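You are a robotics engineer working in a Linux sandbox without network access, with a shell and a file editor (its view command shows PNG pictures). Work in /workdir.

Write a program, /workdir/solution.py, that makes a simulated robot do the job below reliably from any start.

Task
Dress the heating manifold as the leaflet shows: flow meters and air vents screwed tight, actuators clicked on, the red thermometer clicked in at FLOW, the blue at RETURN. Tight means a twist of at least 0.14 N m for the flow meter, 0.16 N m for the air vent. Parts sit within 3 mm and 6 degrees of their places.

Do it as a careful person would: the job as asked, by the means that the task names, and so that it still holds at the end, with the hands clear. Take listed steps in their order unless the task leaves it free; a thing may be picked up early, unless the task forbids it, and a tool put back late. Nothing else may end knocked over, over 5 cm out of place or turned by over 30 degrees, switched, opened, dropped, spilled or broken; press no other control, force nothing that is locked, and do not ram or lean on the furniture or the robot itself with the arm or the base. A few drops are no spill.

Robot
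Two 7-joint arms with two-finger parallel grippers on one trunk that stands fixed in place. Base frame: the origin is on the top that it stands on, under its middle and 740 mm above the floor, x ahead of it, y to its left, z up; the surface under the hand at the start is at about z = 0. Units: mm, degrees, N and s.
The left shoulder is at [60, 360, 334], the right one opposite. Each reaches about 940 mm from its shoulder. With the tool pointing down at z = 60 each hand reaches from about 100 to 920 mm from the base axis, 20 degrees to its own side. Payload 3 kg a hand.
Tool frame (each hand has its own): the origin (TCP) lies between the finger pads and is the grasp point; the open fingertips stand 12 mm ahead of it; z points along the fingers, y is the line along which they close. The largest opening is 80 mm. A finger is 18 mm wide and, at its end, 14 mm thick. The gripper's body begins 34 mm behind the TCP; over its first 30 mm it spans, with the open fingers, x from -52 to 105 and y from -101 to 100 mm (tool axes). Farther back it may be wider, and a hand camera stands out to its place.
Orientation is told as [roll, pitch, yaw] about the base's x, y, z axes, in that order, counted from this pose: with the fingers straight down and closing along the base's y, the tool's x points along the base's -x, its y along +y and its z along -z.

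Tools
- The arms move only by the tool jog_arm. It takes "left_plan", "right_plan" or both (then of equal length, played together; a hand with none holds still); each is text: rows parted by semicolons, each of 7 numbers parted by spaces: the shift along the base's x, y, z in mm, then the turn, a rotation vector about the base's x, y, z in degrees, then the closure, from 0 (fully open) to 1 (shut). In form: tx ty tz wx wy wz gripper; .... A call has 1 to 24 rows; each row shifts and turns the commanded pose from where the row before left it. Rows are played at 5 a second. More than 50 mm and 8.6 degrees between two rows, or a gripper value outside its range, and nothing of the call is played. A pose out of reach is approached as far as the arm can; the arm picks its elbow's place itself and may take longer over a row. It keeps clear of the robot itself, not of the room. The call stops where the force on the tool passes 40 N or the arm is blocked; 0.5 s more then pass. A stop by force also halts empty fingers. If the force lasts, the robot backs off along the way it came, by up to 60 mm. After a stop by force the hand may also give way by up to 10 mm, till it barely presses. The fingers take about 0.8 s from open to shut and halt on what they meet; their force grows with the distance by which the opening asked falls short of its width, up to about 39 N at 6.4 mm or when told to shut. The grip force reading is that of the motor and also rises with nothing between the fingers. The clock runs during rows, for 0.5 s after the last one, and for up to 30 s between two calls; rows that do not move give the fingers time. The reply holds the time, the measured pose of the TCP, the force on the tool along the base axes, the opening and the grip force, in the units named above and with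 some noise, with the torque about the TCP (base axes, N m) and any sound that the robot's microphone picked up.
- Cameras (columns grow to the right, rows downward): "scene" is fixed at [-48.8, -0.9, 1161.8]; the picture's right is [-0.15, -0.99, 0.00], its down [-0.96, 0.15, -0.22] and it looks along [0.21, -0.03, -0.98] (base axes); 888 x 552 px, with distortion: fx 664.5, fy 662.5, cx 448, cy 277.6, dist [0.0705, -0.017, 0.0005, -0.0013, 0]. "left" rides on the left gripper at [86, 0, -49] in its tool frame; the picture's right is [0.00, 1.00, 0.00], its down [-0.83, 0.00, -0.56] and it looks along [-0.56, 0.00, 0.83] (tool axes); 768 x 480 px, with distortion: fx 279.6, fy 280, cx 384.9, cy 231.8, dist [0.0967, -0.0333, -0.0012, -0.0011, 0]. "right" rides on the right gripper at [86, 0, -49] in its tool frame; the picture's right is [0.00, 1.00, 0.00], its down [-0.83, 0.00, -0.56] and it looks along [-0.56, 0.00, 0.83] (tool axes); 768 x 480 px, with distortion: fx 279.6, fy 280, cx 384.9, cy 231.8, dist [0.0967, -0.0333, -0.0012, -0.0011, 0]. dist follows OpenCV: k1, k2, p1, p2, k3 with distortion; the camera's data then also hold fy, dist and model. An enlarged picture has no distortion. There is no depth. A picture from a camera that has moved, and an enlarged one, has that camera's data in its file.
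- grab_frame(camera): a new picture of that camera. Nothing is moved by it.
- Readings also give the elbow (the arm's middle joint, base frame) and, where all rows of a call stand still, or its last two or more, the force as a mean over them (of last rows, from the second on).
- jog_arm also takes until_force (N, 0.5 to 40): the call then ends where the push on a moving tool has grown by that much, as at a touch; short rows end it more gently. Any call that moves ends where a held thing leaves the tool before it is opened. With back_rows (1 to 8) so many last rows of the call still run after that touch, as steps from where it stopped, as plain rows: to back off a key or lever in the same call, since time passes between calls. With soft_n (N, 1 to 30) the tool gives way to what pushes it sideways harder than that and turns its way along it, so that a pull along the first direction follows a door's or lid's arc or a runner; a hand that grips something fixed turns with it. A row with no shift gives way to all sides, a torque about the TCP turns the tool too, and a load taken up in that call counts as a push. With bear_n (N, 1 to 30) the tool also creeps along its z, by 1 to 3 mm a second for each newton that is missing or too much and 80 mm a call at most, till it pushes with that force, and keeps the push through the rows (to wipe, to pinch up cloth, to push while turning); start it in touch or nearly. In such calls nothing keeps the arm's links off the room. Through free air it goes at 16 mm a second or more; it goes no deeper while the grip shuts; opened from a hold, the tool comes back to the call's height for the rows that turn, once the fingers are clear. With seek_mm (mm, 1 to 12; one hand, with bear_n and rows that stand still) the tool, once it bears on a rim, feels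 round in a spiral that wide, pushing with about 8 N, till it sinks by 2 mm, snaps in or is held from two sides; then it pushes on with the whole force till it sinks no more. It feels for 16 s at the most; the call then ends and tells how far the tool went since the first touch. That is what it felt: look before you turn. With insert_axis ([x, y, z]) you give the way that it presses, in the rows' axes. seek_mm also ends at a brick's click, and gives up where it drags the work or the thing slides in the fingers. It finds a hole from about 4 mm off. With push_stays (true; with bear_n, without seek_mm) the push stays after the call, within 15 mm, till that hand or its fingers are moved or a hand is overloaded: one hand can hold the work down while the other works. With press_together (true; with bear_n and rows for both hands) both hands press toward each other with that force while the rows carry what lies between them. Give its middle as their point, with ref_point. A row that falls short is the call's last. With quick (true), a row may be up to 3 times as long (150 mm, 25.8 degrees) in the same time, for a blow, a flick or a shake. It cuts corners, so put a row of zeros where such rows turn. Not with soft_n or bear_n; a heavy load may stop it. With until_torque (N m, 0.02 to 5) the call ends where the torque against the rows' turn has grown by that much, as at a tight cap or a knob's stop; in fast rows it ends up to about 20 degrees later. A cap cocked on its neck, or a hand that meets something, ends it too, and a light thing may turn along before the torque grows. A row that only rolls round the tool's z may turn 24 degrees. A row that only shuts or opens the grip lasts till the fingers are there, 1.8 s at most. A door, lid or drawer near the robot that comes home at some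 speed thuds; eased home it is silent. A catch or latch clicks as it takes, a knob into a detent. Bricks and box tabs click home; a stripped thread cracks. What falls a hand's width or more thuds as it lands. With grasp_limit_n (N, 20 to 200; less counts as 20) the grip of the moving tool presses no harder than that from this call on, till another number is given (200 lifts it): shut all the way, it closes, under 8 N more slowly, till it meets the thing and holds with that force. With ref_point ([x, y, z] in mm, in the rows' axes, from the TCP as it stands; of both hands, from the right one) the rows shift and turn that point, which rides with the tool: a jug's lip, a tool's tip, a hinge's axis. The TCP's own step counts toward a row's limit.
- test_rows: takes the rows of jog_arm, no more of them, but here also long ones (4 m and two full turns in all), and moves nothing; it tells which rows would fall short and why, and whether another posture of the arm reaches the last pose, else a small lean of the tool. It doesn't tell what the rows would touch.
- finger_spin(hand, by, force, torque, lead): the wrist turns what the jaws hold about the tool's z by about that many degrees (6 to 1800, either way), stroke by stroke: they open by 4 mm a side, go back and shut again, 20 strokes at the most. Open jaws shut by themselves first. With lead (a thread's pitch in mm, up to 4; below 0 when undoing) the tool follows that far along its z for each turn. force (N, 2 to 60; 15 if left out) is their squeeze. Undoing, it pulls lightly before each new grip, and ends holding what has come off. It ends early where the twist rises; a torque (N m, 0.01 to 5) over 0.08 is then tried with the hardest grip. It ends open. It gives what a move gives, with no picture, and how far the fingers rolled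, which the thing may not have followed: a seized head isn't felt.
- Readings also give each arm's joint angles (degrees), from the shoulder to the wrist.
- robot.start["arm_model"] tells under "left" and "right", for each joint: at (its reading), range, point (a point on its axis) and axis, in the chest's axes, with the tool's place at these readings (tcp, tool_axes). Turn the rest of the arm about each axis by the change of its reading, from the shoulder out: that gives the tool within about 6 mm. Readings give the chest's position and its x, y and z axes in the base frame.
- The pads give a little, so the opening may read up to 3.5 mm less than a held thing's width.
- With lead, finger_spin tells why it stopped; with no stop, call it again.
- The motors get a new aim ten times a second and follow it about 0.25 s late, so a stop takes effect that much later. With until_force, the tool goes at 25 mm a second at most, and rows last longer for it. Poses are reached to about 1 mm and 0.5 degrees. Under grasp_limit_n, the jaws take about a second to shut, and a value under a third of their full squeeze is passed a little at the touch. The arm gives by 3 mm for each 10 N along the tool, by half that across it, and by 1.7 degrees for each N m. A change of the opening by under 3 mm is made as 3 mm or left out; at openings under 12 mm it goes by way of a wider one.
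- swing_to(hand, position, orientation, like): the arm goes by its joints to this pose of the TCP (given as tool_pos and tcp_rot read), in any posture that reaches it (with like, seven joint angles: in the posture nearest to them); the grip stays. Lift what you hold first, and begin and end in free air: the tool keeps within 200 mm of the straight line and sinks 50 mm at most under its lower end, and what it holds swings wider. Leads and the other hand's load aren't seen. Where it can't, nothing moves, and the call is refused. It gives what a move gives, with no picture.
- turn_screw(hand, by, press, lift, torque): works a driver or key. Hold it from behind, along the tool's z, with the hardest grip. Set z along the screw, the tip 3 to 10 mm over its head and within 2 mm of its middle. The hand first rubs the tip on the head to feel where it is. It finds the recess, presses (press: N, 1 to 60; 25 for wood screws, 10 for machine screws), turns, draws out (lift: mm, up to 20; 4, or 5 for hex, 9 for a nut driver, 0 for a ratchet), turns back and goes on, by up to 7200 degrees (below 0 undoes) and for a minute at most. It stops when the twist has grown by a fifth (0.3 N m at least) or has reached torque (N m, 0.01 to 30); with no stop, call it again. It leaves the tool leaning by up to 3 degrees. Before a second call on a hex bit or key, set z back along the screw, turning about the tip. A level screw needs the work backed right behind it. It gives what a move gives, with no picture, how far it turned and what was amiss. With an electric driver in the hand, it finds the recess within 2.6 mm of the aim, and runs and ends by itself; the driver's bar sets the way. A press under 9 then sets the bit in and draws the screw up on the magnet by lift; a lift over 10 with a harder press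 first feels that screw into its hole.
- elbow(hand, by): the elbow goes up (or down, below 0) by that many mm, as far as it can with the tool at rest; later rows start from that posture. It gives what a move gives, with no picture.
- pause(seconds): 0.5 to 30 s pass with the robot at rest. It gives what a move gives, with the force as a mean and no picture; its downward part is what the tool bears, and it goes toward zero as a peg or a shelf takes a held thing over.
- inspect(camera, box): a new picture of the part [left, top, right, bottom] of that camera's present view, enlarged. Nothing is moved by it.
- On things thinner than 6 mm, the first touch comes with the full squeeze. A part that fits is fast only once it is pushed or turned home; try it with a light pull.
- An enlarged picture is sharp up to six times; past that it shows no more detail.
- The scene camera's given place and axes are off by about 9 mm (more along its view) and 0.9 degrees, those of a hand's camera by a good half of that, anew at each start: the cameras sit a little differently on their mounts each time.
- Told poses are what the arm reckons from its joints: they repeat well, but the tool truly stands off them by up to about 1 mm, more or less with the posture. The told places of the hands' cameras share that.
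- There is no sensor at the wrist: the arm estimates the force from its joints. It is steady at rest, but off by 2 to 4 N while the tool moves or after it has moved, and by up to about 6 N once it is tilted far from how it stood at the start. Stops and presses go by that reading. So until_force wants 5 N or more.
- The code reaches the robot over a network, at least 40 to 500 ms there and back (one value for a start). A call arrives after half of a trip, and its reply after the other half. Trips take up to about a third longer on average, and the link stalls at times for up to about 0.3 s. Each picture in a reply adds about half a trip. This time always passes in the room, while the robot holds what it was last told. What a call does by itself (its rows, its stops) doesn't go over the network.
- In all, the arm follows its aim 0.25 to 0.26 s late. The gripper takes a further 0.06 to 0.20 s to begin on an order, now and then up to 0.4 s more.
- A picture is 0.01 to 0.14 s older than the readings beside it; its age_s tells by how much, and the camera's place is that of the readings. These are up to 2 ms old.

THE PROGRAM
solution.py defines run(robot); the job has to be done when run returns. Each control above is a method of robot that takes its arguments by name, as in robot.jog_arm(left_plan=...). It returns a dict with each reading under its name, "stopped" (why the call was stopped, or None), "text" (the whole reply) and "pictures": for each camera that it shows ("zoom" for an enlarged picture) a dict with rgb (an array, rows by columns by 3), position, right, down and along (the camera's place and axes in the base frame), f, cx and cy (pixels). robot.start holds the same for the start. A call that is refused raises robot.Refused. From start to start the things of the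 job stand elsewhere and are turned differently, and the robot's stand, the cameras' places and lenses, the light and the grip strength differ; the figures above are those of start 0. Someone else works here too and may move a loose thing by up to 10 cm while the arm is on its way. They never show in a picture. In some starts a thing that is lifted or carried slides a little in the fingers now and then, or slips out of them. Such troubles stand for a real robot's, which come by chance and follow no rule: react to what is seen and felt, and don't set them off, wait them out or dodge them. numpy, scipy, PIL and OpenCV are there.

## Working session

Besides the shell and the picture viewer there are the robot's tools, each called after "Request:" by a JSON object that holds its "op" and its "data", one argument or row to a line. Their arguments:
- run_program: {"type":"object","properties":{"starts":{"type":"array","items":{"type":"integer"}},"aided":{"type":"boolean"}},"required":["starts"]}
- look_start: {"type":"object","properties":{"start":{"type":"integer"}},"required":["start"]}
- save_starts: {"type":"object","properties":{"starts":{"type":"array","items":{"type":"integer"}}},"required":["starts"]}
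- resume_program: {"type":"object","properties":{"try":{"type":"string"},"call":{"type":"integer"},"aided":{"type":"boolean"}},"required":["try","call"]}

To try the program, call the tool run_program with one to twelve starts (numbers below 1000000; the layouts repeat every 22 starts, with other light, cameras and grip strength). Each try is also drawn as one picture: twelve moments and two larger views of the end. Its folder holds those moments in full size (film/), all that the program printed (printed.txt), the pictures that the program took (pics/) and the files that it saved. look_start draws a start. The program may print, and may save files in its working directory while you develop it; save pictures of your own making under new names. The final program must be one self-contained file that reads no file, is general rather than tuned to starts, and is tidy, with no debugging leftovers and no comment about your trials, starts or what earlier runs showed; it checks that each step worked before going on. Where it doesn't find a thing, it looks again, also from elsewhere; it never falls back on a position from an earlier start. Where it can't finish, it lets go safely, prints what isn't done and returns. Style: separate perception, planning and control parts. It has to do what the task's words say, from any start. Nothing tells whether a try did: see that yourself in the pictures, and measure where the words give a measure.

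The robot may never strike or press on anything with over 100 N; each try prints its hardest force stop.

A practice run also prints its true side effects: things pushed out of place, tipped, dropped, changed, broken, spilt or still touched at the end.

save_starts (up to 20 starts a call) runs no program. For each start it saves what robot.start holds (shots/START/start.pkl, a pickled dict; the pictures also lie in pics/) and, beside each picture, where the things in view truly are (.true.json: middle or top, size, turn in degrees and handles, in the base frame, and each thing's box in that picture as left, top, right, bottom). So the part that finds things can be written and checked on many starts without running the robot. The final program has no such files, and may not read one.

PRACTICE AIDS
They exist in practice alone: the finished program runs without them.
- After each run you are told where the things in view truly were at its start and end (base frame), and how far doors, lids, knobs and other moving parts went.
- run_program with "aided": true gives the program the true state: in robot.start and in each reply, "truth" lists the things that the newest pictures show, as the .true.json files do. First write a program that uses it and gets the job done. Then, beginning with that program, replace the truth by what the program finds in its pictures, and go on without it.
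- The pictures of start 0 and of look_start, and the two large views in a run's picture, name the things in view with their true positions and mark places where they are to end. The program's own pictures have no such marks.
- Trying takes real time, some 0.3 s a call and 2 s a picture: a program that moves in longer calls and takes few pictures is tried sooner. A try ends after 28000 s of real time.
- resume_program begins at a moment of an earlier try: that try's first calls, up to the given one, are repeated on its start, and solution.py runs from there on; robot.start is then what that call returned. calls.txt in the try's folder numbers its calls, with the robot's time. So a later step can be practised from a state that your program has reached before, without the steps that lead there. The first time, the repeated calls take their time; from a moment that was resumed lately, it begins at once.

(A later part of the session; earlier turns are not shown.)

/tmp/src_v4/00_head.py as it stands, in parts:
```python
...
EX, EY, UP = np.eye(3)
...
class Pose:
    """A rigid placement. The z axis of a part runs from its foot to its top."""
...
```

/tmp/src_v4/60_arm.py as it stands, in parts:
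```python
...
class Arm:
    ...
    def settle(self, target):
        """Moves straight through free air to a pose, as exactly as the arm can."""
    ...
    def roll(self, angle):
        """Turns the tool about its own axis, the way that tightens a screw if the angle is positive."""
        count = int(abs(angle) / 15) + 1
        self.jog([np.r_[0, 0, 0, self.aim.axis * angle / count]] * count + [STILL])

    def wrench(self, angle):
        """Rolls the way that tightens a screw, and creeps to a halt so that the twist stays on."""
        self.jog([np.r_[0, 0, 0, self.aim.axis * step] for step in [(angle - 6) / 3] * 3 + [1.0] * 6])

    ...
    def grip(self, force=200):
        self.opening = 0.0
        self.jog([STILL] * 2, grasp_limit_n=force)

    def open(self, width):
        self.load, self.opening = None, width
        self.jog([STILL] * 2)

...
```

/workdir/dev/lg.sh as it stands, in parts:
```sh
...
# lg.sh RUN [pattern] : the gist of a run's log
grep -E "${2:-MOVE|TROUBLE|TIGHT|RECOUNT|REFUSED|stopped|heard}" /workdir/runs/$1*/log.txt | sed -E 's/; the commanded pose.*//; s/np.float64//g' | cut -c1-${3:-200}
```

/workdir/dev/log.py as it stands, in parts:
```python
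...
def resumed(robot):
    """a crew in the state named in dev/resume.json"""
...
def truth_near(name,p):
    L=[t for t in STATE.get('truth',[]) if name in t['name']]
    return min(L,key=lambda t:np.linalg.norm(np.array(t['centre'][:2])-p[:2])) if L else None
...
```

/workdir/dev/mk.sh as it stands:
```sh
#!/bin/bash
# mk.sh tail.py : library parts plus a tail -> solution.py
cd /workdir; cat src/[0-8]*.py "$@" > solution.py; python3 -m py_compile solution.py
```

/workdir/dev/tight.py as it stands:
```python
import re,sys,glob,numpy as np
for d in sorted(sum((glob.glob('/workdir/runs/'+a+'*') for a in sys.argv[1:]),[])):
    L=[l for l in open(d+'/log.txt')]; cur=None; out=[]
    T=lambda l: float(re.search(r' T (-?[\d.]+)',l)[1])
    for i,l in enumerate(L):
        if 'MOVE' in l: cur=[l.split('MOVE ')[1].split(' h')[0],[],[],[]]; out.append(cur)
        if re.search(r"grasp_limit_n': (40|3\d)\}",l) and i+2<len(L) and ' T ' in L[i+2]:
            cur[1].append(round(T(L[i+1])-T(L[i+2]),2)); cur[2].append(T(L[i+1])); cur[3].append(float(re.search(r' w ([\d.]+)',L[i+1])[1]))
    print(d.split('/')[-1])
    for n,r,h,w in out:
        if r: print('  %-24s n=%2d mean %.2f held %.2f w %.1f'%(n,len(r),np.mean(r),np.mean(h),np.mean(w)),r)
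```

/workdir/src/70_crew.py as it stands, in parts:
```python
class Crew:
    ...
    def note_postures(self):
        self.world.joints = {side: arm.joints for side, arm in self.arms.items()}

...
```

Request:
{"op": "run_program", "data": {
  "starts": [44,50,52,53,54]
}}

```text
start 44: the program ran to its end; ended at 2389 s after 992 calls; force stops 0; side effects: none; picture: runs/041_start44/film.png
truly, at the start (base frame, mm): adapter ring middle [254.0, -422.0, 6.0], turned 124.0 degrees; locking collar middle [213.0, 142.0, 8.0], turned -172.0 degrees; adapter ring middle [585.0, -314.0, 6.0], turned 143.0 degrees; adapter ring middle [294.0, -322.0, 6.0], turned -150.0 degrees; flow meter middle [353.0, 126.0, 11.0], turned 136.0 degrees; valve actuator middle [368.0, -325.0, 27.0], turned -66.0 degrees; flow meter middle [213.0, 209.0, 11.0], turned -69.0 degrees; valve actuator middle [377.0, -410.0, 21.0], turned -35.0 degrees; flow meter middle [454.0, 182.0, 11.0], turned 139.0 degrees; valve actuator middle [478.0, -328.0, 21.0], turned -125.0 degrees; flow meter middle [328.0, 299.0, 11.0], turned -170.0 degrees; valve actuator middle [515.0, -504.0, 21.0], turned -98.0 degrees; air vent middle [490.0, -189.0, 27.0], turned -89.0 degrees; red thermometer middle [465.0, -43.0, 22.0], turned -90.0 degrees; air vent middle [464.0, -263.0, 16.0], turned 71.0 degrees; blue thermometer middle [465.0, 33.0, 22.0], turned -90.0 degrees
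truly, at the end (base frame, mm): locking collar middle [375.0, -115.0, 74.0], turned -107.0 degrees; adapter ring middle [285.0, -115.0, 72.0], turned 67.0 degrees; locking collar middle [375.0, -165.0, 74.0], turned 90.0 degrees; locking collar middle [375.0, -65.0, 74.0], turned 156.0 degrees; locking collar middle [374.0, -16.0, 74.0], turned -151.0 degrees; flow meter middle [375.0, -165.0, 94.0], turned 111.0 degrees; valve actuator middle [285.0, -15.0, 93.0], turned 30.0 degrees; flow meter middle [375.0, -115.0, 94.0], turned -101.0 degrees; valve actuator middle [285.0, -115.0, 93.0], turned 132.0 degrees; flow meter middle [375.0, -65.0, 94.0], turned -41.0 degrees; valve actuator middle [285.0, -165.0, 93.0], turned -56.0 degrees; flow meter middle [375.0, -15.0, 94.0], turned -28.0 degrees; valve actuator middle [285.0, -65.0, 93.0], turned 113.0 degrees; air vent middle [375.0, -230.0, 93.0], turned 98.0 degrees; red thermometer middle [375.0, 54.0, 84.0], turned -86.0 degrees; air vent middle [285.0, -230.0, 93.0], turned -5.0 degrees
Trying again: the flow meter slipped out of the fingers.
Trying again: the adapter ring slipped out of the fingers.
The manifold is dressed.
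calls 991 t 2388.5 cpu 142

start 50: the program ran to its end; ended at 2324 s after 1026 calls; force stops 0; side effects: none; picture: runs/041_start50/film.png
truly, at the start (base frame, mm): locking collar middle [272.0, 183.0, 8.0], turned -132.0 degrees; adapter ring middle [218.0, -198.0, 6.0], turned 80.0 degrees; locking collar middle [129.0, -29.0, 8.0], turned -137.0 degrees; adapter ring middle [485.0, -348.0, 6.0], turned 91.0 degrees; locking collar middle [141.0, -169.0, 8.0], turned 72.0 degrees; adapter ring middle [361.0, -531.0, 6.0], turned 59.0 degrees; locking collar middle [331.0, 244.0, 8.0], turned 1.0 degrees; adapter ring middle [193.0, -414.0, 6.0], turned -143.0 degrees; flow meter middle [399.0, 84.0, 28.0], turned -106.0 degrees; valve actuator middle [386.0, -430.0, 27.0], turned -90.0 degrees; flow meter middle [254.0, 107.0, 11.0], turned 4.0 degrees; valve actuator middle [446.0, -449.0, 21.0], turned -33.0 degrees; flow meter middle [347.0, 114.0, 11.0], turned -81.0 degrees; valve actuator middle [584.0, -403.0, 21.0], turned -144.0 degrees; flow meter middle [445.0, 206.0, 11.0], turned -112.0 degrees; valve actuator middle [538.0, -506.0, 21.0], turned -79.0 degrees
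truly, at the end (base frame, mm): locking collar middle [375.0, -115.0, 74.0], turned -115.0 degrees; adapter ring middle [285.0, -116.0, 72.0], turned 35.0 degrees; locking collar middle [375.0, -165.0, 74.0], turned 152.0 degrees; adapter ring middle [285.0, -66.0, 72.0], turned -149.0 degrees; locking collar middle [375.0, -215.0, 74.0], turned 172.0 degrees; adapter ring middle [285.0, -165.0, 72.0], turned 43.0 degrees; locking collar middle [375.0, -65.0, 74.0], turned 19.0 degrees; adapter ring middle [285.0, -216.0, 72.0], turned -137.0 degrees; flow meter middle [375.0, -65.0, 94.0], turned -124.0 degrees; valve actuator middle [285.0, -65.0, 93.0], turned -24.0 degrees; flow meter middle [375.0, -215.0, 94.0], turned 11.0 degrees; valve actuator middle [285.0, -115.0, 93.0], turned 73.0 degrees; flow meter middle [375.0, -165.0, 94.0], turned 29.0 degrees; valve actuator middle [285.0, -215.0, 93.0], turned 20.0 degrees; flow meter middle [375.0, -115.0, 94.0], turned 18.0 degrees; valve actuator middle [285.0, -165.0, 93.0], turned 14.0 degrees
The manifold is dressed.
calls 1026 t 2323.7 cpu 170

start 52: the program ran to its end; ended at 2233 s after 988 calls; force stops 0; side effects: none; picture: runs/041_start52/film.png
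truly, at the start (base frame, mm): locking collar middle [120.0, 132.0, 8.0], turned 84.0 degrees; adapter ring middle [225.0, -61.0, 6.0], turned 168.0 degrees; locking collar middle [550.0, 304.0, 8.0], turned 42.0 degrees; adapter ring middle [435.0, -443.0, 6.0], turned -132.0 degrees; locking collar middle [235.0, 202.0, 8.0], turned 121.0 degrees; adapter ring middle [135.0, -67.0, 6.0], turned -110.0 degrees; locking collar middle [246.0, 277.0, 8.0], turned -53.0 degrees; adapter ring middle [193.0, -260.0, 6.0], turned -132.0 degrees; flow meter middle [378.0, 179.0, 11.0], turned 74.0 degrees; valve actuator middle [304.0, -326.0, 27.0], turned -67.0 degrees; flow meter middle [323.0, 225.0, 11.0], turned -57.0 degrees; valve actuator middle [317.0, -440.0, 21.0], turned -152.0 degrees; flow meter middle [463.0, 206.0, 11.0], turned 22.0 degrees; valve actuator middle [455.0, -277.0, 21.0], turned 136.0 degrees; flow meter middle [321.0, 309.0, 11.0], turned -42.0 degrees; valve actuator middle [473.0, -377.0, 21.0], turned 56.0 degrees
truly, at the end (base frame, mm): locking collar middle [375.0, -115.0, 74.0], turned -168.0 degrees; adapter ring middle [285.0, -115.0, 72.0], turned -53.0 degrees; locking collar middle [375.0, 34.0, 74.0], turned -77.0 degrees; locking collar middle [375.0, -64.0, 74.0], turned 79.0 degrees; adapter ring middle [285.0, -64.0, 72.0], turned -98.0 degrees; locking collar middle [375.0, -15.0, 74.0], turned -124.0 degrees; adapter ring middle [285.0, -15.0, 72.0], turned -3.0 degrees; flow meter middle [375.0, -15.0, 94.0], turned -42.0 degrees; valve actuator middle [285.0, 35.0, 93.0], turned -61.0 degrees; flow meter middle [375.0, -115.0, 94.0], turned -52.0 degrees; valve actuator middle [285.0, -65.0, 93.0], turned -65.0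 degrees; flow meter middle [375.0, -65.0, 94.0], turned -48.0 degrees; valve actuator middle [285.0, -115.0, 93.0], turned -75.0 degrees; flow meter middle [375.0, 35.0, 94.0], turned -67.0 degrees; valve actuator middle [285.0, -15.0, 93.0], turned 111.0 degrees; air vent middle [285.0, -180.0, 93.0], turned -146.0 degrees
Trying again: the left arm does not get down to its place.
The manifold is dressed.
calls 986 t 2233.1 cpu 134

start 53: the program ran to its end; ended at 2268 s after 975 calls; force stops 1, the hardest at 40 N; side effects: none; picture: runs/041_start53/film.png
truly, at the start (base frame, mm): locking collar middle [308.0, 180.0, 8.0], turned 156.0 degrees; adapter ring middle [203.0, -209.0, 6.0], turned -110.0 degrees; locking collar middle [233.0, 95.0, 8.0], turned -107.0 degrees; adapter ring middle [197.0, -307.0, 6.0], turned -46.0 degrees; locking collar middle [123.0, -160.0, 8.0], turned -178.0 degrees; adapter ring middle [461.0, -555.0, 6.0], turned -45.0 degrees; locking collar middle [116.0, 143.0, 8.0], turned 131.0 degrees; adapter ring middle [256.0, -379.0, 6.0], turned -109.0 degrees; flow meter middle [408.0, 139.0, 11.0], turned 162.0 degrees; valve actuator middle [377.0, -384.0, 27.0], turned -95.0 degrees; valve actuator middle [364.0, -500.0, 21.0], turned 140.0 degrees; flow meter middle [357.0, 88.0, 28.0], turned -72.0 degrees; valve actuator middle [450.0, -373.0, 21.0], turned -135.0 degrees; valve actuator middle [498.0, -468.0, 21.0], turned -30.0 degrees; air vent middle [471.0, -182.0, 16.0], turned -76.0 degrees; red thermometer middle [465.0, -93.0, 22.0], turned -90.0 degrees
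truly, at the end (base frame, mm): locking collar middle [375.0, -114.0, 74.0], turned 174.0 degrees; adapter ring middle [285.0, -215.0, 72.0], turned -149.0 degrees; locking collar middle [375.0, -65.0, 74.0], turned -148.0 degrees; adapter ring middle [285.0, -115.0, 72.0], turned -56.0 degrees; locking collar middle [376.0, -215.0, 74.0], turned 81.0 degrees; locking collar middle [375.0, -165.0, 74.0], turned -120.0 degrees; adapter ring middle [285.0, -165.0, 72.0], turned 81.0 degrees; flow meter middle [375.0, -215.0, 94.0], turned -67.0 degrees; valve actuator middle [285.0, -65.0, 93.0], turned -9.0 degrees; flow meter middle [375.0, -165.0, 94.0], turned -73.0 degrees; valve actuator middle [285.0, -165.0, 93.0], turned -10.0 degrees; flow meter middle [375.0, -65.0, 94.0], turned -120.0 degrees; valve actuator middle [285.0, -215.0, 93.0], turned -7.0 degrees; flow meter middle [375.0, -115.0, 94.0], turned -76.0 degrees; valve actuator middle [285.0, -115.0, 93.0], turned -68.0 degrees; air vent middle [285.0, -280.0, 93.0], turned 48.0 degrees
Trying again: the locking collar is not where it was expected.
The manifold is dressed.
calls 975 t 2268.1 cpu 165

start 54: the program ran to its end; ended at 2031 s after 909 calls; force stops 0; side effects: none; picture: runs/041_start54/film.png
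truly, at the start (base frame, mm): locking collar middle [410.0, 419.0, 8.0], turned 73.0 degrees; adapter ring middle [87.0, -141.0, 6.0], turned -89.0 degrees; locking collar middle [366.0, 307.0, 8.0], turned -44.0 degrees; adapter ring middle [198.0, -161.0, 6.0], turned 115.0 degrees; locking collar middle [169.0, 144.0, 8.0], turned -19.0 degrees; adapter ring middle [537.0, -270.0, 6.0], turned 67.0 degrees; locking collar middle [606.0, 339.0, 8.0], turned -25.0 degrees; adapter ring middle [374.0, -190.0, 6.0], turned -24.0 degrees; flow meter middle [283.0, 266.0, 11.0], turned -31.0 degrees; valve actuator middle [262.0, -210.0, 27.0], turned -87.0 degrees; flow meter middle [184.0, 412.0, 11.0], turned 141.0 degrees; valve actuator middle [291.0, -279.0, 21.0], turned -129.0 degrees; flow meter middle [424.0, 292.0, 28.0], turned -96.0 degrees; valve actuator middle [454.0, -214.0, 27.0], turned -89.0 degrees; flow meter middle [330.0, 389.0, 11.0], turned 74.0 degrees; valve actuator middle [417.0, -283.0, 21.0], turned 6.0 degrees
truly, at the end (base frame, mm): locking collar middle [375.0, 135.0, 74.0], turned -47.0 degrees; adapter ring middle [285.0, -15.0, 72.0], turned -178.0 degrees; locking collar middle [375.0, 85.0, 74.0], turned 123.0 degrees; adapter ring middle [285.0, 35.0, 72.0], turned 155.0 degrees; locking collar middle [375.0, -15.0, 74.0], turned 63.0 degrees; locking collar middle [375.0, 34.0, 74.0], turned -55.0 degrees; adapter ring middle [285.0, 85.0, 72.0], turned -13.0 degrees; flow meter middle [375.0, 35.0, 94.0], turned 5.0 degrees; valve actuator middle [285.0, 85.0, 93.0], turned -63.0 degrees; flow meter middle [375.0, -15.0, 94.0], turned -60.0 degrees; valve actuator middle [285.0, -15.0, 93.0], turned 24.0 degrees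; flow meter middle [375.0, 135.0, 94.0], turned -96.0 degrees; valve actuator middle [285.0, 135.0, 93.0], turned -41.0 degrees; flow meter middle [375.0, 85.0, 94.0], turned -128.0 degrees; valve actuator middle [285.0, 35.0, 93.0], turned 44.0 degrees; air vent middle [285.0, -80.0, 93.0], turned -146.0 degrees
Trying again: the flow meter slipped out of the fingers.
The manifold is dressed.
calls 907 t 2031.3 cpu 128
```

```bash
cd /workdir; for r in 44 50 52 53 54; do echo == $r; grep -E "CALIB|TROUBLE|force on the tool passed|crack|thud" runs/041_start$r/log.txt | sed -E 's/; the commanded pose.*//' | cut -c1-220; python3 dev/tight.py 041_start$r; done; cat runs/041_start*/log.txt | grep -E "bear_n.*snap" | sed -E "s/.*jog_arm (.) \{'bear_n': ([0-9]+).* w ([0-9]+)\..*/\1 \2 \3/" | awk '{k=($3<=38)?"dial":"act"; c[k" "$1" "$2]++} END{for(i in c) print i,c[i]}' | sort
```

```text
== 44
[50] CALIB 0.84 [ 3.5 -2.5  9.3]
[50] CALIB 0.84 [ 3.5 -2.5  9.3]
[50] CALIB 0.85 [  0.1   0.7 -10.5]
[50] CALIB 0.85 [  0.1   0.7 -10.5]
[312] TROUBLE the flow meter slipped out of the fingers
[564] TROUBLE swing_to was refused: it found no way there; nothing moved
[739] TROUBLE the adapter ring slipped out of the fingers
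041_start44
  flow meter 1 right       n= 3 mean 0.23 held 0.17 w 22.9 [0.23, 0.26, 0.2]
  flow meter 2 left        n= 3 mean 0.33 held 0.35 w 22.8 [0.28, 0.32, 0.38]
  flow meter 3 right       n= 3 mean 0.20 held 0.29 w 22.6 [0.14, 0.23, 0.22]
  flow meter 4 right       n= 3 mean 0.16 held 0.23 w 22.5 [0.16, 0.23, 0.08]
  air vent at FLOW left    n= 3 mean 0.35 held 0.17 w 31.3 [0.33, 0.36, 0.35]
  air vent at RETURN left  n= 3 mean 0.31 held 0.19 w 31.5 [0.3, 0.28, 0.35]
== 50
[50] CALIB 0.86 [ 0.3  0.3 -3.8]
[50] CALIB 0.86 [ 0.3  0.3 -3.8]
[50] CALIB 0.87 [-6.4 -1.4 17.7]
[50] CALIB 0.87 [-6.4 -1.4 17.7]
041_start50
  flow meter 1 left        n= 3 mean 0.15 held 0.18 w 23.1 [0.19, 0.13, 0.14]
  flow meter 2 left        n= 3 mean 0.19 held 0.03 w 23.1 [0.13, 0.25, 0.18]
  flow meter 3 left        n= 3 mean 0.21 held 0.09 w 23.1 [0.19, 0.23, 0.22]
  flow meter 4 left        n= 3 mean 0.19 held 0.07 w 23.1 [0.21, 0.17, 0.2]
  air vent at FLOW left    n= 3 mean 0.37 held 0.24 w 31.4 [0.39, 0.35, 0.38]
  air vent at RETURN left  n= 3 mean 0.29 held 0.13 w 31.2 [0.37, 0.23, 0.26]
== 52
[51] CALIB 0.85 [-2.9 -7.5 -3.7]
[51] CALIB 0.85 [-2.9 -7.5 -3.7]
[51] CALIB 0.85 [-1.3 -9.1 -4. ]
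[51] CALIB 0.85 [-1.3 -9.1 -4. ]
[671] TROUBLE the left arm does not get down to its place
[685] TROUBLE swing_to was refused: it found no way there; nothing moved
[685] TROUBLE swing_to was refused: it found no way there; nothing moved
041_start52
  flow meter 1 right       n= 3 mean 0.19 held 0.22 w 22.8 [0.19, 0.17, 0.22]
  flow meter 2 right       n= 3 mean 0.20 held 0.31 w 22.8 [0.16, 0.19, 0.25]
  flow meter 3 left        n= 3 mean 0.21 held 0.31 w 23.2 [0.24, 0.2, 0.2]
  flow meter 4 left        n= 3 mean 0.29 held 0.42 w 22.8 [0.27, 0.35, 0.26]
  air vent at FLOW right   n= 3 mean 0.39 held 0.38 w 31.2 [0.39, 0.4, 0.39]
  air vent at RETURN left  n= 3 mean 0.48 held 0.45 w 31.2 [0.48, 0.5, 0.46]
== 53
[52] CALIB 0.86 [-0.2 -1.9 -0.6]
[52] CALIB 0.86 [-0.2 -1.9 -0.6]
[52] CALIB 0.87 [-2.8 -1.6 -1.4]
[52] CALIB 0.87 [-2.8 -1.6 -1.4]
[592] TROUBLE the locking collar is not where it was expected
[725] * jog_arm l  t=1787 [ 285.3 -115.8   78.2] F [1.4 2.1 2.4] w 47.3 q7 24.4 T 0.08 stopped in row 1 (left hand): the force on the tool passed its limit at 40 N (the readings are from after the stop)
041_start53
  flow meter 1 left        n= 3 mean 0.28 held 0.21 w 23.0 [0.4, 0.2, 0.25]
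  flow meter 2 left        n= 3 mean 0.16 held 0.17 w 23.0 [0.13, 0.2, 0.14]
  flow meter 3 left        n= 3 mean 0.24 held 0.27 w 23.0 [0.16, 0.29, 0.26]
  flow meter 4 left        n= 3 mean 0.22 held 0.18 w 22.8 [0.18, 0.24, 0.23]
  air vent at FLOW left    n= 3 mean 0.43 held 0.45 w 31.5 [0.44, 0.53, 0.31]
  air vent at RETURN left  n= 3 mean 0.34 held 0.38 w 31.2 [0.45, 0.33, 0.25]
== 54
[51] CALIB 0.84 [ 1.9 -6.  -5.9]
[51] CALIB 0.84 [ 1.9 -6.  -5.9]
[51] CALIB 0.86 [-5.2 -4.7  2.9]
[51] CALIB 0.86 [-5.2 -4.7  2.9]
[54] TROUBLE swing_to was refused: it found no way there; nothing moved
[55] TROUBLE swing_to was refused: it found no way there; nothing moved
[62] TROUBLE the flow meter slipped out of the fingers
041_start54
  flow meter 1 left        n= 3 mean 0.15 held 0.17 w 22.8 [0.2, 0.13, 0.13]
  flow meter 2 left        n= 4 mean 0.15 held 0.14 w 22.8 [0.16, 0.04, 0.18, 0.21]
  flow meter 3 right       n= 6 mean 0.11 held 0.04 w 23.1 [0.05, 0.12, 0.06, 0.09, 0.12, 0.23]
  flow meter 4 left        n= 3 mean 0.20 held 0.19 w 23.1 [0.23, 0.18, 0.18]
  air vent at FLOW right   n= 3 mean 0.21 held 0.28 w 31.1 [0.12, 0.28, 0.23]
  air vent at RETURN left  n= 3 mean 0.36 held 0.35 w 31.1 [0.34, 0.38, 0.36]
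act l 24 11
act l 30 1
act r 16 5
act r 24 1
act r 30 2
dial l 16 4
dial l 24 1
dial r 16 3
dial r 24 2
```

View /workdir/runs/041_start44/film.png

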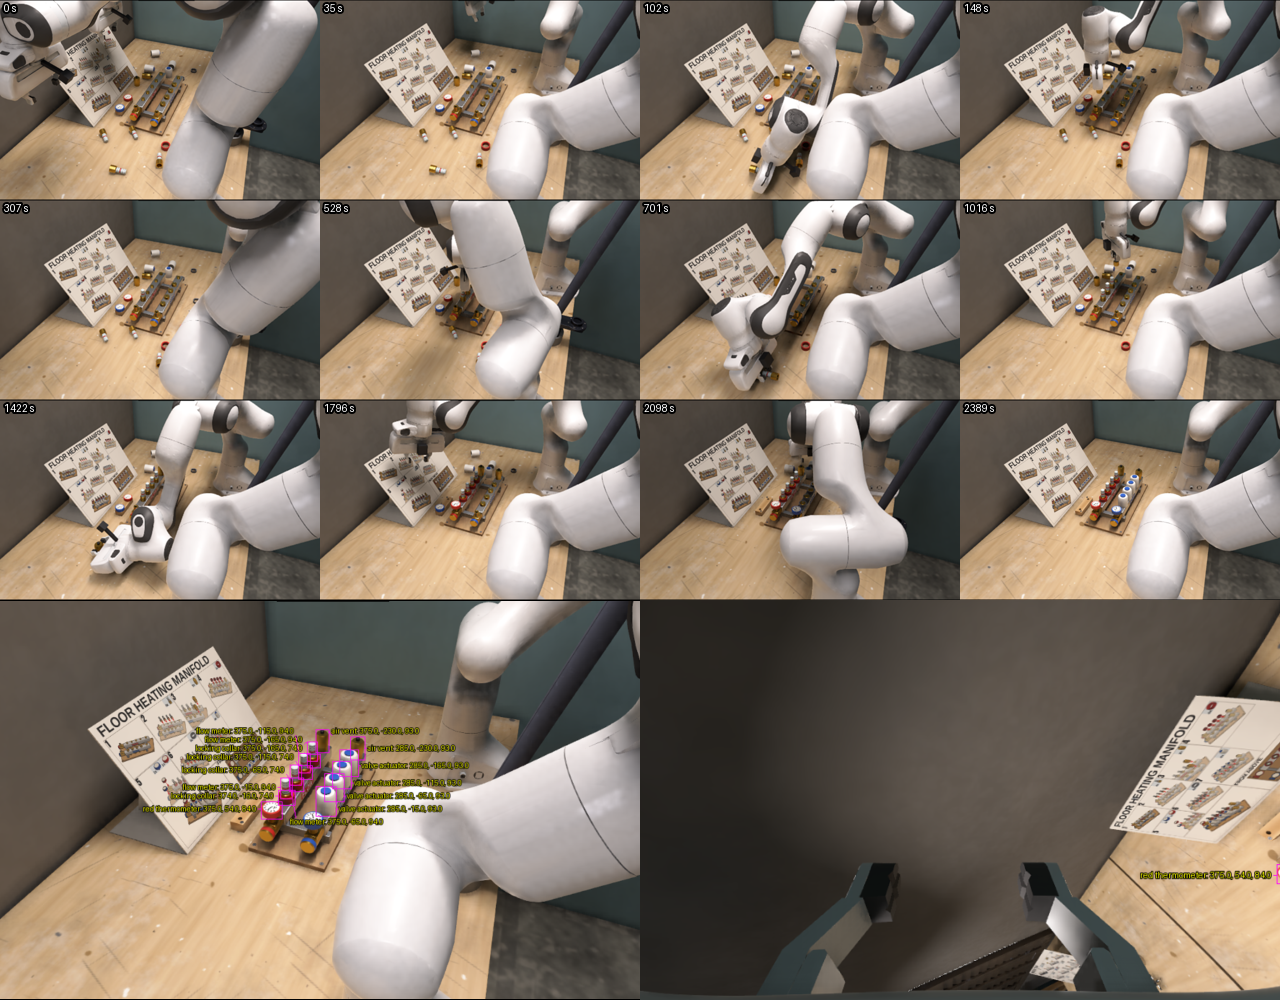

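```bash
cd /workdir && cat dev/tight.py; grep -n "MOVE flow meter" runs/041_start54/log.txt | cut -c1-150; n=$(grep "MOVE flow meter 3" runs/041_start54/log.txt | sed -E 's/^\[([0-9]+)\].*/\1/'); dev/L 041_start54 $((n+17)) $((n+62)) 210; cat dev/t_x.py; cat dev/resume.json
```

```text
import re,sys,glob,numpy as np
for d in sorted(sum((glob.glob('/workdir/runs/'+a+'*') for a in sys.argv[1:]),[])):
    L=[l for l in open(d+'/log.txt')]; cur=None; out=[]
    T=lambda l: float(re.search(r' T (-?[\d.]+)',l)[1])
    for i,l in enumerate(L):
        if 'MOVE' in l: cur=[l.split('MOVE ')[1].split(' h')[0],[],[],[]]; out.append(cur)
        if re.search(r"grasp_limit_n': (40|3\d)\}",l) and i+2<len(L) and ' T ' in L[i+2]:
            cur[1].append(round(T(L[i+1])-T(L[i+2]),2)); cur[2].append(T(L[i+1])); cur[3].append(float(re.search(r' w ([\d.]+)',L[i+1])[1]))
    print(d.split('/')[-1])
    for n,r,h,w in out:
        if r: print('  %-24s n=%2d mean %.2f held %.2f w %.1f'%(n,len(r),np.mean(r),np.mean(h),np.mean(w)),r)
37:[51] MOVE flow meter ~ right h11 t110 s0 r-12 [283.2 264.8  11. ] tilt 97 -> [ 530. -400.   11.] cost 1.1 0.3 cpu 73
61:[70] MOVE flow meter 1 left h44 t0 s0 r0 [424.3 290.3  28. ] tilt 0 -> [374.8 134.2  94.5] cost 0.1 0.1 cpu 75
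105:[117] MOVE flow meter ^ left h42 t67 s0 r0 [331.2 388.3  11. ] tilt 97 -> [480. 550.  28.] cost 0.5 0.2 cpu 76
125:[136] MOVE flow meter 2 left h44 t0 s0 r0 [480.5 550.5  28. ] tilt 0 -> [374.9  84.2  94.5] cost 0.0 0.0 cpu 78
177:[191] MOVE flow meter ~ right h36 t-90 s0 r0 [187.4 193.2  11. ] tilt 97 -> [ 530. -400.   11.] cost 1.2 0.1 cpu 80
199:[212] MOVE flow meter ^ right h42 t72 s0 r0 [ 529.6 -400.6   11. ] tilt 97 -> [ 480. -450.   28.] cost 0.3 0.3 cpu 82
220:[232] MOVE flow meter 3 right h44 t0 s0 r0 [ 479.8 -449.3   28. ] tilt 0 -> [374.9  34.2  94.5] cost 0.5 0.1 cpu 83
279:[294] MOVE flow meter ~ left pinch9 [184.4 411.1  11. ] tilt 97 -> [480. 550.  11.] cost 0.4 0.6 cpu 85
303:[317] MOVE flow meter ^ left h42 t72 s0 r0 [482.3 555.4  11. ] tilt 97 -> [480. 550.  28.] cost 0.6 0.3 cpu 86
325:[338] MOVE flow meter 4 left h44 t0 s0 r0 [480.1 549.9  28. ] tilt 0 -> [374.9 -15.8  94.5] cost 0.0 0.0 cpu 87
[249]   locate_guide d=[ 0.1 -0.3 -0. ]
[250] * jog_arm r {'until_force': 16} t=589 [375.6  34.3 127.6] F [-3.2 -1.   0.5] w 15.4 q7 3.6 T 0.09 
[251]   jog_arm r  t=590 [375.5  34.3 127.7] F [-3.2 -0.9  0.5] w 15.4 q7 3.6 T 0.08 
[252] * jog_arm r {'bear_n': 8} t=594 [375.4  35.3 115.5] F [-5.6 -2.5  7.2] w 15.4 q7 3.6 T -0.02 
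[253]   jog_arm r  t=595 [375.3  35.3 115.4] F [-1.5 -1.4  1.5] w 26.2 q7 3.7 T -0.02 
[254]   jog_arm r  t=596 [375.2  34.  112.3] F [-0.7 -2.   1.3] w 26.2 q7 3.7 T -0.28 
[255]   jog_arm r  t=598 [375.1  33.8 115.2] F [ 0.2 -1.5  0.4] w 26.2 q7 3.7 T -0.17 
[256] * jog_arm r {'until_force': 10} t=599 [375.1  33.8 115.3] F [ 0.3 -1.5  0.4] w 26.2 q7 3.7 T -0.16 
[259]   jog_arm r  t=600 [375.1  33.8 115.3] F [ 0.2 -1.5  0.5] w 26.2 q7 3.7 T -0.15 
[260] * finger_spin r {'by': 869, 'force': 15, 'lead': 1.5} t=660 [375.1  35.7 111.5] F [-0.5 -1.9  0. ] w 25.5 q7 -28.3 T -0.02 fingers rolled: 869.0 | strokes: 7
[261] * finger_spin r {'by': 480, 'force': 15, 'lead': 1.5, 'torque': 0.25} t=688 [375.2  35.2 110.2] F [-0.5 -1.4  0.3] w 25.5 q7 31.3 T -0.1 fingers rolled: 237.0 | strokes: 4 | stopped: the twist at the wris
[264]   jog_arm r  t=691 [375.   35.3 110.3] F [-0.5 -1.4 -0.7] w 25.5 q7 114.6 T -0.2 
[265]   jog_arm r  t=692 [375.1  35.3 110.2] F [-0.5 -1.4 -0.7] w 34.6 q7 114.6 T -0.2 
[266]   jog_arm r  t=694 [374.9  34.2 110.1] F [ 0.1 -1.4  0.1] w 34.6 q7 114.0 T -0.06 
[267] * jog_arm r {'until_force': 10} t=696 [374.3  34.5  91.3] F [-1.  -2.7  0.9] w 34.6 q7 111.8 T -0.07 
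[268]   jog_arm r  t=697 [373.8  34.6  91.9] F [ 0.  -2.4  0.6] w 34.6 q7 89.9 T -0.1 
[269] * jog_arm r {'grasp_limit_n': 40} t=699 [374.6  35.6  92.1] F [3.3 0.1 0.6] w 22.8 q7 89.9 T -0.11 
[270]   jog_arm r  t=701 [374.7  34.5  91.8] F [ 2.  -4.9  0.1] w 23.1 q7 118.9 T 0.02 
[271]   jog_arm r  t=702 [374.   35.6  91.8] F [ 0.3 -3.3 -0.5] w 33.9 q7 119.1 T -0.03 
[272]   jog_arm r  t=704 [374.3  35.   91.7] F [ 0.1 -2.3  1. ] w 33.9 q7 74.3 T -0.3 
[273] * jog_arm r {'grasp_limit_n': 40} t=705 [374.8  35.4  91.9] F [ 2.7 -1.   1.4] w 22.8 q7 74.4 T -0.13 
[274]   jog_arm r  t=708 [374.9  35.2  92.3] F [ 2.4 -2.1  4.1] w 23.1 q7 116.5 T 0.01 
[275]   jog_arm r  t=710 [374.9  35.2  92.2] F [-1.2 -2.5  1.8] w 33.9 q7 116.6 T -0.11 
[276]   jog_arm r  t=711 [374.2  34.6  91.6] F [-1.6 -1.5 -0.7] w 33.9 q7 72.1 T -0.08 
[277] * jog_arm r {'grasp_limit_n': 40} t=713 [374.8  35.2  91.9] F [-0.2  0.3 -0.4] w 22.8 q7 72.1 T -0.03 
[278]   jog_arm r  t=716 [375.   35.4  92.2] F [ 2.7 -2.4  1.1] w 23.1 q7 117.1 T 0.07 
[279]   jog_arm r  t=717 [373.9  34.6  91. ] F [-0.4 -2.8  1.2] w 33.9 q7 117.0 T 0.01 
[280]   jog_arm r  t=719 [373.8  35.1  91.2] F [-1.3 -0.3  1.5] w 33.9 q7 71.7 T 0.01 
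[281] * jog_arm r {'grasp_limit_n': 40} t=720 [374.6  35.6  91.8] F [1.7 1.3 2.1] w 22.8 q7 71.7 T -0.19 
[282]   jog_arm r  t=722 [375.1  35.2  92.2] F [ 3.6 -0.2  1.7] w 23.1 q7 117.0 T -0.04 
[283]   jog_arm r  t=724 [375.1  35.2  92.1] F [-0.9 -2.6  1.6] w 33.9 q7 117.0 T -0.13 
[284]   jog_arm r  t=726 [374.1  34.6  91.3] F [-1.5 -1.7  0.8] w 33.9 q7 71.9 T -0.16 
[285] * jog_arm r {'grasp_limit_n': 40} t=727 [374.7  35.2  91.5] F [0.5 0.1 1.1] w 22.8 q7 71.9 T -0.26 
[286]   jog_arm r  t=730 [375.   35.1  92. ] F [2.6 0.8 1.1] w 23.1 q7 117.1 T -0.04 
[287]   jog_arm r  t=732 [375.   35.2  92. ] F [-2.2 -2.1  1. ] w 33.9 q7 117.2 T -0.16 
[288]   jog_arm r  t=733 [373.4  35.   91.4] F [-1.2 -0.4  0.6] w 33.9 q7 72.0 T -0.07 
[289] * jog_arm r {'grasp_limit_n': 40} t=735 [375.   35.   91.7] F [ 1.2 -0.2  0.5] w 22.8 q7 72.0 T -0.05 
[290]   jog_arm r  t=737 [374.8  34.4  92.1] F [ 2.3 -1.4  1.7] w 23.1 q7 116.8 T 0.21 
[291]   jog_arm r  t=738 [373.8  34.5  92. ] F [-0.5 -1.9  1.4] w 33.9 q7 117.4 T -0.02 
[292]   jog_arm r  t=740 [373.8  34.5  92. ] F [-0.5 -2.   1.5] w 30.1 q7 117.4 T -0.02 
[293]   jog_arm r  t=741 [374.   35.3 168.8] F [-0.6 -3.1  1. ] w 30.1 q7 118.8 T -0.05 
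[294]   locate_fitted flow meter d=[-0.2 -0.  -0.6] ang=0.2 s=0.82
[294] MOVE flow meter ~ left pinch9 [184.4 411.1  11. ] tilt 97 -> [480. 550.  11.] cost 0.4 0.6 cpu 85
def run(robot):
    c,seats=resumed(robot); a=c.arms['left']; c.note_postures(); P=a.pose.p*[1,1,0]+66.5*UP; w=24
    def yaw():
        c.link('grab_frame',camera='left'); t=truth_near('flow meter',P); return t and (t['yaw'],t['centre'][2])
    def rows(angle,n): return [np.r_[0,0,0,a.aim.axis*angle/n]]*n
    def strokes(tag,n,lim,fwd):
        out=[];pre=[];stops=[]
        for i in range(n):
            a.roll(-50); a.grip(lim); t0=a.twist; g=a.link.readings['left_gripper_force']; q=a.joints[6]; r=fwd(); t=a.twist; stops.append(round(float(q-a.joints[6]))); a.open(w+10); out.append(t-a.twist); pre.append(t-t0)
            left=50-(q-a.joints[6])*1.13
            if left>8: a.roll(left)
        print(tag,'limit',lim,'grip',g,'diffs',np.round(out,2).tolist(),'mean %.3f'%np.mean(out),'vs before %.3f'%np.mean(pre),stops,yaw(),a.link.heard)
    print(yaw())
    strokes('still',6,38,lambda:a.roll(50))
    strokes('still',6,200,lambda:a.roll(50))
    strokes('nostill',6,200,lambda:a.jog(rows(50,4)))
    strokes('fast',6,200,lambda:a.jog(rows(48,2)))
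    strokes('slow end',6,200,lambda:a.jog(rows(44,3)+rows(6,6)))
    strokes('creep end',6,200,lambda:a.jog(rows(48,4)+rows(2,8)))
    for lim in (.15,.25,.35):
        strokes('until %g'%lim,5,200,lambda:a.jog(rows(50,12),until_torque=lim))
    for tq in (.3,.5,1.):
        a.spin(60,force=60,torque=tq); print(tq,[l for l in a.link.readings['text'].splitlines() if 'rolled' in l or 'stop' in l or 'heard' in l],yaw())
{"start":49,"state":"037_start49/state0264.pkl","call":363}
```

```bash
cd /workdir && grep -E " (68[0-9]|69[0-9])\.[0-9] s" runs/041_start54/calls.txt; ls runs/041_start54/state*|head -12; cat > dev/t_x.py <<'E'
def run(robot):
    c,seats=resumed(robot); a=c.arms['right']; c.note_postures(); P=np.array([374.9,35.,66.5]); w=24
    def yaw():
        c.link('grab_frame',camera='right'); t=truth_near('flow meter',P); return t and (t['yaw'],t['centre'][2])
    def strokes(tag,n,lim,fwd=None):
        out=[];ys=[]
        for i in range(n):
            a.roll(-50); a.grip(lim); g=a.link.readings['right_gripper_force']; wd=a.width; (fwd or (lambda:a.wrench(50)))(); t=a.twist; a.open(w+10); out.append(t-a.twist)
            if i in(0,1,n-1): ys.append(yaw())
        print(tag,'limit',lim,'grip',g,wd,'diffs',np.round(out,2).tolist(),'mean %.3f'%np.mean(out),ys,a.link.heard)
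    print(yaw(),a.link.readings['truth'][0] if a.link.readings.get('truth') else STATE['truth'][0])
    base=a.aim; R=base.R
    a.settle(Pose(P+25*UP,R))
    for lim in (20,26,32,40): strokes('h25',8,lim)
    a.settle(Pose(P+23*UP,R)); strokes('h23',8,200)
    a.settle(Pose(P+22.3*UP,R)); strokes('h22.3',8,200)
E
echo '{"start":54,"state":"041_start54/state0232.pkl","call":266}' > dev/resume.json; dev/mk.sh dev/log.py dev/t_x.py
```

```text
261 688.5 s finger_spin
262 688.7 s test_rows
263 688.9 s test_rows
264 691.1 s jog_arm
265 692.4 s jog_arm
266 693.5 s jog_arm
267 695.9 s jog_arm
268 697.2 s jog_arm
269 698.6 s jog_arm
runs/041_start54/state0070.pkl
runs/041_start54/state0117.pkl
runs/041_start54/state0136.pkl
runs/041_start54/state0191.pkl
runs/041_start54/state0212.pkl
runs/041_start54/state0232.pkl
runs/041_start54/state0294.pkl
runs/041_start54/state0317.pkl
runs/041_start54/state0338.pkl
runs/041_start54/state0389.pkl
runs/041_start54/state0437.pkl
runs/041_start54/state0458.pkl
```

```bash
cd /workdir && ls runs | tail -3 && cat dev/resume.json && tail -20 solution.py && diff -r src /tmp/src_v4 && echo same
```

```text
041_start52
041_start53
041_start54
{"start":54,"state":"041_start54/state0232.pkl","call":266}
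    return min(L,key=lambda t:np.linalg.norm(np.array(t['centre'][:2])-p[:2])) if L else None
_om=outline_match
def outline_match(*a):
    r=_om(*a); log('CALIB',round(r,2),a[0][0].camera.error.p); return r
def run(robot):
    c,seats=resumed(robot); a=c.arms['right']; c.note_postures(); P=np.array([374.9,35.,66.5]); w=24
    def yaw():
        c.link('grab_frame',camera='right'); t=truth_near('flow meter',P); return t and (t['yaw'],t['centre'][2])
    def strokes(tag,n,lim,fwd=None):
        out=[];ys=[]
        for i in range(n):
            a.roll(-50); a.grip(lim); g=a.link.readings['right_gripper_force']; wd=a.width; (fwd or (lambda:a.wrench(50)))(); t=a.twist; a.open(w+10); out.append(t-a.twist)
            if i in(0,1,n-1): ys.append(yaw())
        print(tag,'limit',lim,'grip',g,wd,'diffs',np.round(out,2).tolist(),'mean %.3f'%np.mean(out),ys,a.link.heard)
    print(yaw(),a.link.readings['truth'][0] if a.link.readings.get('truth') else STATE['truth'][0])
    base=a.aim; R=base.R
    a.settle(Pose(P+25*UP,R))
    for lim in (20,26,32,40): strokes('h25',8,lim)
    a.settle(Pose(P+23*UP,R)); strokes('h23',8,200)
    a.settle(Pose(P+22.3*UP,R)); strokes('h22.3',8,200)
same
```

Request:
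{"op": "resume_program", "data": {
  "try": "041_start54",
  "call": 266,
  "aided": true
}}

```text
start 54: the program ran to its end; ended at 964 s after 215 calls; force stops 1, the hardest at 40 N; side effects: none; picture: runs/042_start54/film.png
truly, at the start (base frame, mm): locking collar middle [410.0, 419.0, 8.0], turned 73.0 degrees; adapter ring middle [87.0, -141.0, 6.0], turned -89.0 degrees; locking collar middle [366.0, 307.0, 8.0], turned -44.0 degrees; adapter ring middle [198.0, -161.0, 6.0], turned 115.0 degrees; locking collar middle [169.0, 144.0, 8.0], turned -19.0 degrees; adapter ring middle [537.0, -270.0, 6.0], turned 67.0 degrees; locking collar middle [606.0, 339.0, 8.0], turned -25.0 degrees; adapter ring middle [374.0, -190.0, 6.0], turned -24.0 degrees; flow meter middle [283.0, 266.0, 11.0], turned -31.0 degrees; valve actuator middle [262.0, -210.0, 27.0], turned -87.0 degrees; flow meter middle [184.0, 412.0, 11.0], turned 141.0 degrees; valve actuator middle [291.0, -279.0, 21.0], turned -129.0 degrees; flow meter middle [424.0, 292.0, 28.0], turned -96.0 degrees; valve actuator middle [454.0, -214.0, 27.0], turned -89.0 degrees; flow meter middle [330.0, 389.0, 11.0], turned 74.0 degrees; valve actuator middle [417.0, -283.0, 21.0], turned 6.0 degrees
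truly, at the end (base frame, mm): locking collar middle [410.0, 419.0, 8.0], turned 73.0 degrees; adapter ring middle [87.0, -141.0, 6.0], turned -89.0 degrees; locking collar middle [366.0, 307.0, 8.0], turned -44.0 degrees; adapter ring middle [198.0, -161.0, 6.0], turned 115.0 degrees; locking collar middle [169.0, 144.0, 8.0], turned -19.0 degrees; adapter ring middle [537.0, -270.0, 6.0], turned 67.0 degrees; locking collar middle [606.0, 339.0, 8.0], turned -25.0 degrees; adapter ring middle [374.0, -190.0, 6.0], turned -24.0 degrees; flow meter middle [238.0, 207.0, 19.0], turned 5.0 degrees; valve actuator middle [262.0, -210.0, 27.0], turned -87.0 degrees; flow meter middle [184.0, 412.0, 11.0], turned 141.0 degrees; valve actuator middle [291.0, -279.0, 21.0], turned -129.0 degrees; flow meter middle [375.0, 135.0, 94.0], turned -96.0 degrees; valve actuator middle [454.0, -214.0, 27.0], turned -89.0 degrees; flow meter middle [375.0, 85.0, 94.0], turned -82.0 degrees; valve actuator middle [417.0, -283.0, 21.0], turned 6.0 degrees
(-82.0, 94.0) {'name': 'locking collar', 'centre': [410.0, 419.0, 8.0], 'size': [34.0, 34.0, 16.0], 'yaw': 73.0, 'tilt': 0, 'foot_top_z': [0.0, 16.0]}
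h25 limit 20 grip 21.9 0.0 diffs [-0.0, -0.01, 0.01, 0.0, 0.01, 0.01, 0.01, -0.08] mean -0.006 [(-82.0, 94.0), (-82.0, 94.0), (-82.0, 94.0)] 
h25 limit 26 grip 7.9 0.0 diffs [0.0, -0.01, -0.01, 0.0, 0.0, -0.01, 0.0, 0.0] mean -0.004 [(-82.0, 94.0), (-82.0, 94.0), (-82.0, 94.0)] 
h25 limit 32 grip 29.0 0.0 diffs [0.01, 0.0, 0.0, -0.0, 0.0, 0.02, 0.08, 0.01] mean 0.015 [(-82.0, 94.0), (-82.0, 94.0), (-82.0, 94.0)] 
h25 limit 40 grip 29.7 0.0 diffs [0.12, -0.01, 0.0, -0.0, 0.03, -0.01, -0.0, 0.0] mean 0.016 [(-82.0, 94.0), (-82.0, 94.0), (-82.0, 94.0)] 
h23 limit 200 grip 0.2 8.0 diffs [-0.09, -0.01, 0.0, 0.03, 0.1, 0.06, 0.01, 0.0] mean 0.013 [(-82.0, 94.0), (-82.0, 94.0), (-82.0, 94.0)] 
h22.3 limit 200 grip 29.7 0.0 diffs [-0.01, -0.09, -0.02, -0.05, 0.02, 0.0, 0.06, -0.0] mean -0.011 [(-82.0, 94.0), (-82.0, 94.0), (-82.0, 94.0)]
```

```bash
cd /workdir && dev/L 041_start54 92 104 170; grep -E "finger_spin" runs/041_start54/calls.txt | head -2; sed -n 96,104p runs/041_start54/calls.txt
```

```text
[94]   jog_arm l  t=158 [375.  134.4 114.6] F [ 2.4  0.2 -0.1] w 26.2 q7 25.0 T -0.22 
[95] * finger_spin l {'by': 874, 'force': 15, 'lead': 1.5} t=209 [374.4 133.9 111.3] F [ 0.   0.5 -0.6] w 25.5 q7 -128.7 T 0.06 fingers rolled: 874.0 | strokes: 6
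[96] * finger_spin l {'by': 480, 'force': 15, 'lead': 1.5, 'torque': 0.25} t=253 [375.1 135.3 110.7] F [0.7 0.2 0.4] w 25.2 q7 -73.9 T -0.13 fingers rolled: 296.0 | strok
[99]   jog_arm l  t=254 [375.3 135.3 110.7] F [-0.1  0.  -0.1] w 25.2 q7 -55.1 T -0.07 
[100]   jog_arm l  t=256 [375.3 135.3 110.7] F [-0.1  0.1  0. ] w 34.3 q7 -55.2 T -0.04 
[101]   jog_arm l  t=257 [374.9 134.1 110.6] F [ 0.4  0.4 -0.8] w 34.3 q7 -53.7 T -0.14 
[102] * jog_arm l {'until_force': 10} t=258 [374.9 134.3  91.6] F [-0.1  0.4 -0.4] w 34.3 q7 -51.3 T -0.12 
[103]   jog_arm l  t=260 [374.9 134.3  91.7] F [ 0.6  0.3 -1. ] w 34.3 q7 -26.7 T -0.02 
[104] * jog_arm l {'grasp_limit_n': 40} t=261 [374.5 134.2  91.7] F [-1.2 -0.8  0.2] w 22.8 q7 -26.9 T 0.0 
95 209.0 s finger_spin
96 252.9 s finger_spin
96 252.9 s finger_spin
97 253.1 s test_rows
98 253.2 s test_rows
99 254.5 s jog_arm
100 255.8 s jog_arm
101 256.9 s jog_arm
102 258.5 s jog_arm
103 259.8 s jog_arm
104 261.1 s jog_arm
```

```bash
cd /workdir && sed -i "s/c.arms\['right'\]/c.arms['left']/; s/camera='right'/camera='left'/; s/right_gripper_force/left_gripper_force/; s/P=np.array(\[374.9,35.,66.5\])/P=np.array([374.9,134.6,66.5])/" dev/t_x.py; echo '{"start":54,"state":"041_start54/state0070.pkl","call":101}' > dev/resume.json; dev/mk.sh dev/log.py dev/t_x.py
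```

```text
(no output)
```

Request:
{"op": "resume_program", "data": {
  "try": "041_start54",
  "call": 101,
  "aided": true
}}

```text
start 54: the program ran to its end; ended at 604 s after 214 calls; force stops 0; side effects: none; picture: runs/043_start54/film.png
truly, at the start (base frame, mm): locking collar middle [410.0, 419.0, 8.0], turned 73.0 degrees; adapter ring middle [87.0, -141.0, 6.0], turned -89.0 degrees; locking collar middle [366.0, 307.0, 8.0], turned -44.0 degrees; adapter ring middle [198.0, -161.0, 6.0], turned 115.0 degrees; locking collar middle [169.0, 144.0, 8.0], turned -19.0 degrees; adapter ring middle [537.0, -270.0, 6.0], turned 67.0 degrees; locking collar middle [606.0, 339.0, 8.0], turned -25.0 degrees; adapter ring middle [374.0, -190.0, 6.0], turned -24.0 degrees; flow meter middle [283.0, 266.0, 11.0], turned -31.0 degrees; valve actuator middle [262.0, -210.0, 27.0], turned -87.0 degrees; flow meter middle [184.0, 412.0, 11.0], turned 141.0 degrees; valve actuator middle [291.0, -279.0, 21.0], turned -129.0 degrees; flow meter middle [424.0, 292.0, 28.0], turned -96.0 degrees; valve actuator middle [454.0, -214.0, 27.0], turned -89.0 degrees; flow meter middle [330.0, 389.0, 11.0], turned 74.0 degrees; valve actuator middle [417.0, -283.0, 21.0], turned 6.0 degrees
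truly, at the end (base frame, mm): adapter ring middle [87.0, -141.0, 6.0], turned -89.0 degrees; locking collar middle [366.0, 307.0, 8.0], turned -44.0 degrees; adapter ring middle [198.0, -161.0, 6.0], turned 115.0 degrees; locking collar middle [169.0, 144.0, 8.0], turned -19.0 degrees; adapter ring middle [537.0, -270.0, 6.0], turned 67.0 degrees; locking collar middle [606.0, 339.0, 8.0], turned -25.0 degrees; adapter ring middle [374.0, -190.0, 6.0], turned -24.0 degrees; flow meter middle [238.0, 207.0, 19.0], turned 5.0 degrees; valve actuator middle [262.0, -210.0, 27.0], turned -87.0 degrees; valve actuator middle [291.0, -279.0, 21.0], turned -129.0 degrees; flow meter middle [375.0, 135.0, 94.0], turned -96.0 degrees; valve actuator middle [454.0, -214.0, 27.0], turned -89.0 degrees; valve actuator middle [417.0, -283.0, 21.0], turned 6.0 degrees; air vent middle [474.0, 26.0, 16.0], turned 8.0 degrees; red thermometer middle [465.0, 107.0, 22.0], turned -90.0 degrees; air vent middle [463.0, -65.0, 27.0], turned -70.0 degrees
(-87.0, 94.0) {'name': 'locking collar', 'centre': [410.0, 419.0, 8.0], 'size': [34.0, 34.0, 16.0], 'yaw': 73.0, 'tilt': 0, 'foot_top_z': [0.0, 16.0]}
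h25 limit 20 grip 18.0 23.4 diffs [0.12, 0.08, 0.1, 0.03, 0.13, 0.1, 0.13, 0.12] mean 0.101 [(-89.0, 94.0), (-89.0, 94.0), (-90.0, 94.0)] 
h25 limit 26 grip 24.7 23.1 diffs [0.21, 0.0, 0.16, 0.09, 0.2, 0.17, 0.08, 0.08] mean 0.124 [(-96.0, 94.0), (-96.0, 94.0), (-96.0, 94.0)] 
h25 limit 32 grip 29.7 22.8 diffs [0.17, 0.19, 0.18, 0.17, 0.21, 0.19, 0.21, 0.21] mean 0.191 [(-96.0, 94.0), (-96.0, 94.0), (-96.0, 94.0)] 
h25 limit 40 grip 37.8 22.8 diffs [0.21, 0.25, 0.25, 0.24, 0.25, 0.23, 0.23, 0.21] mean 0.234 [(-96.0, 94.0), (-96.0, 94.0), (-96.0, 94.0)] 
h23 limit 200 grip 38.0 22.8 diffs [0.19, 0.21, 0.22, 0.22, 0.2, 0.2, 0.18, 0.2] mean 0.202 [(-96.0, 94.0), (-96.0, 94.0), (-96.0, 94.0)] 
h22.3 limit 200 grip 38.1 22.8 diffs [0.2, 0.23, 0.23, 0.24, 0.2, 0.2, 0.22, 0.19] mean 0.214 [(-96.0, 94.0), (-96.0, 94.0), (-96.0, 94.0)]
```

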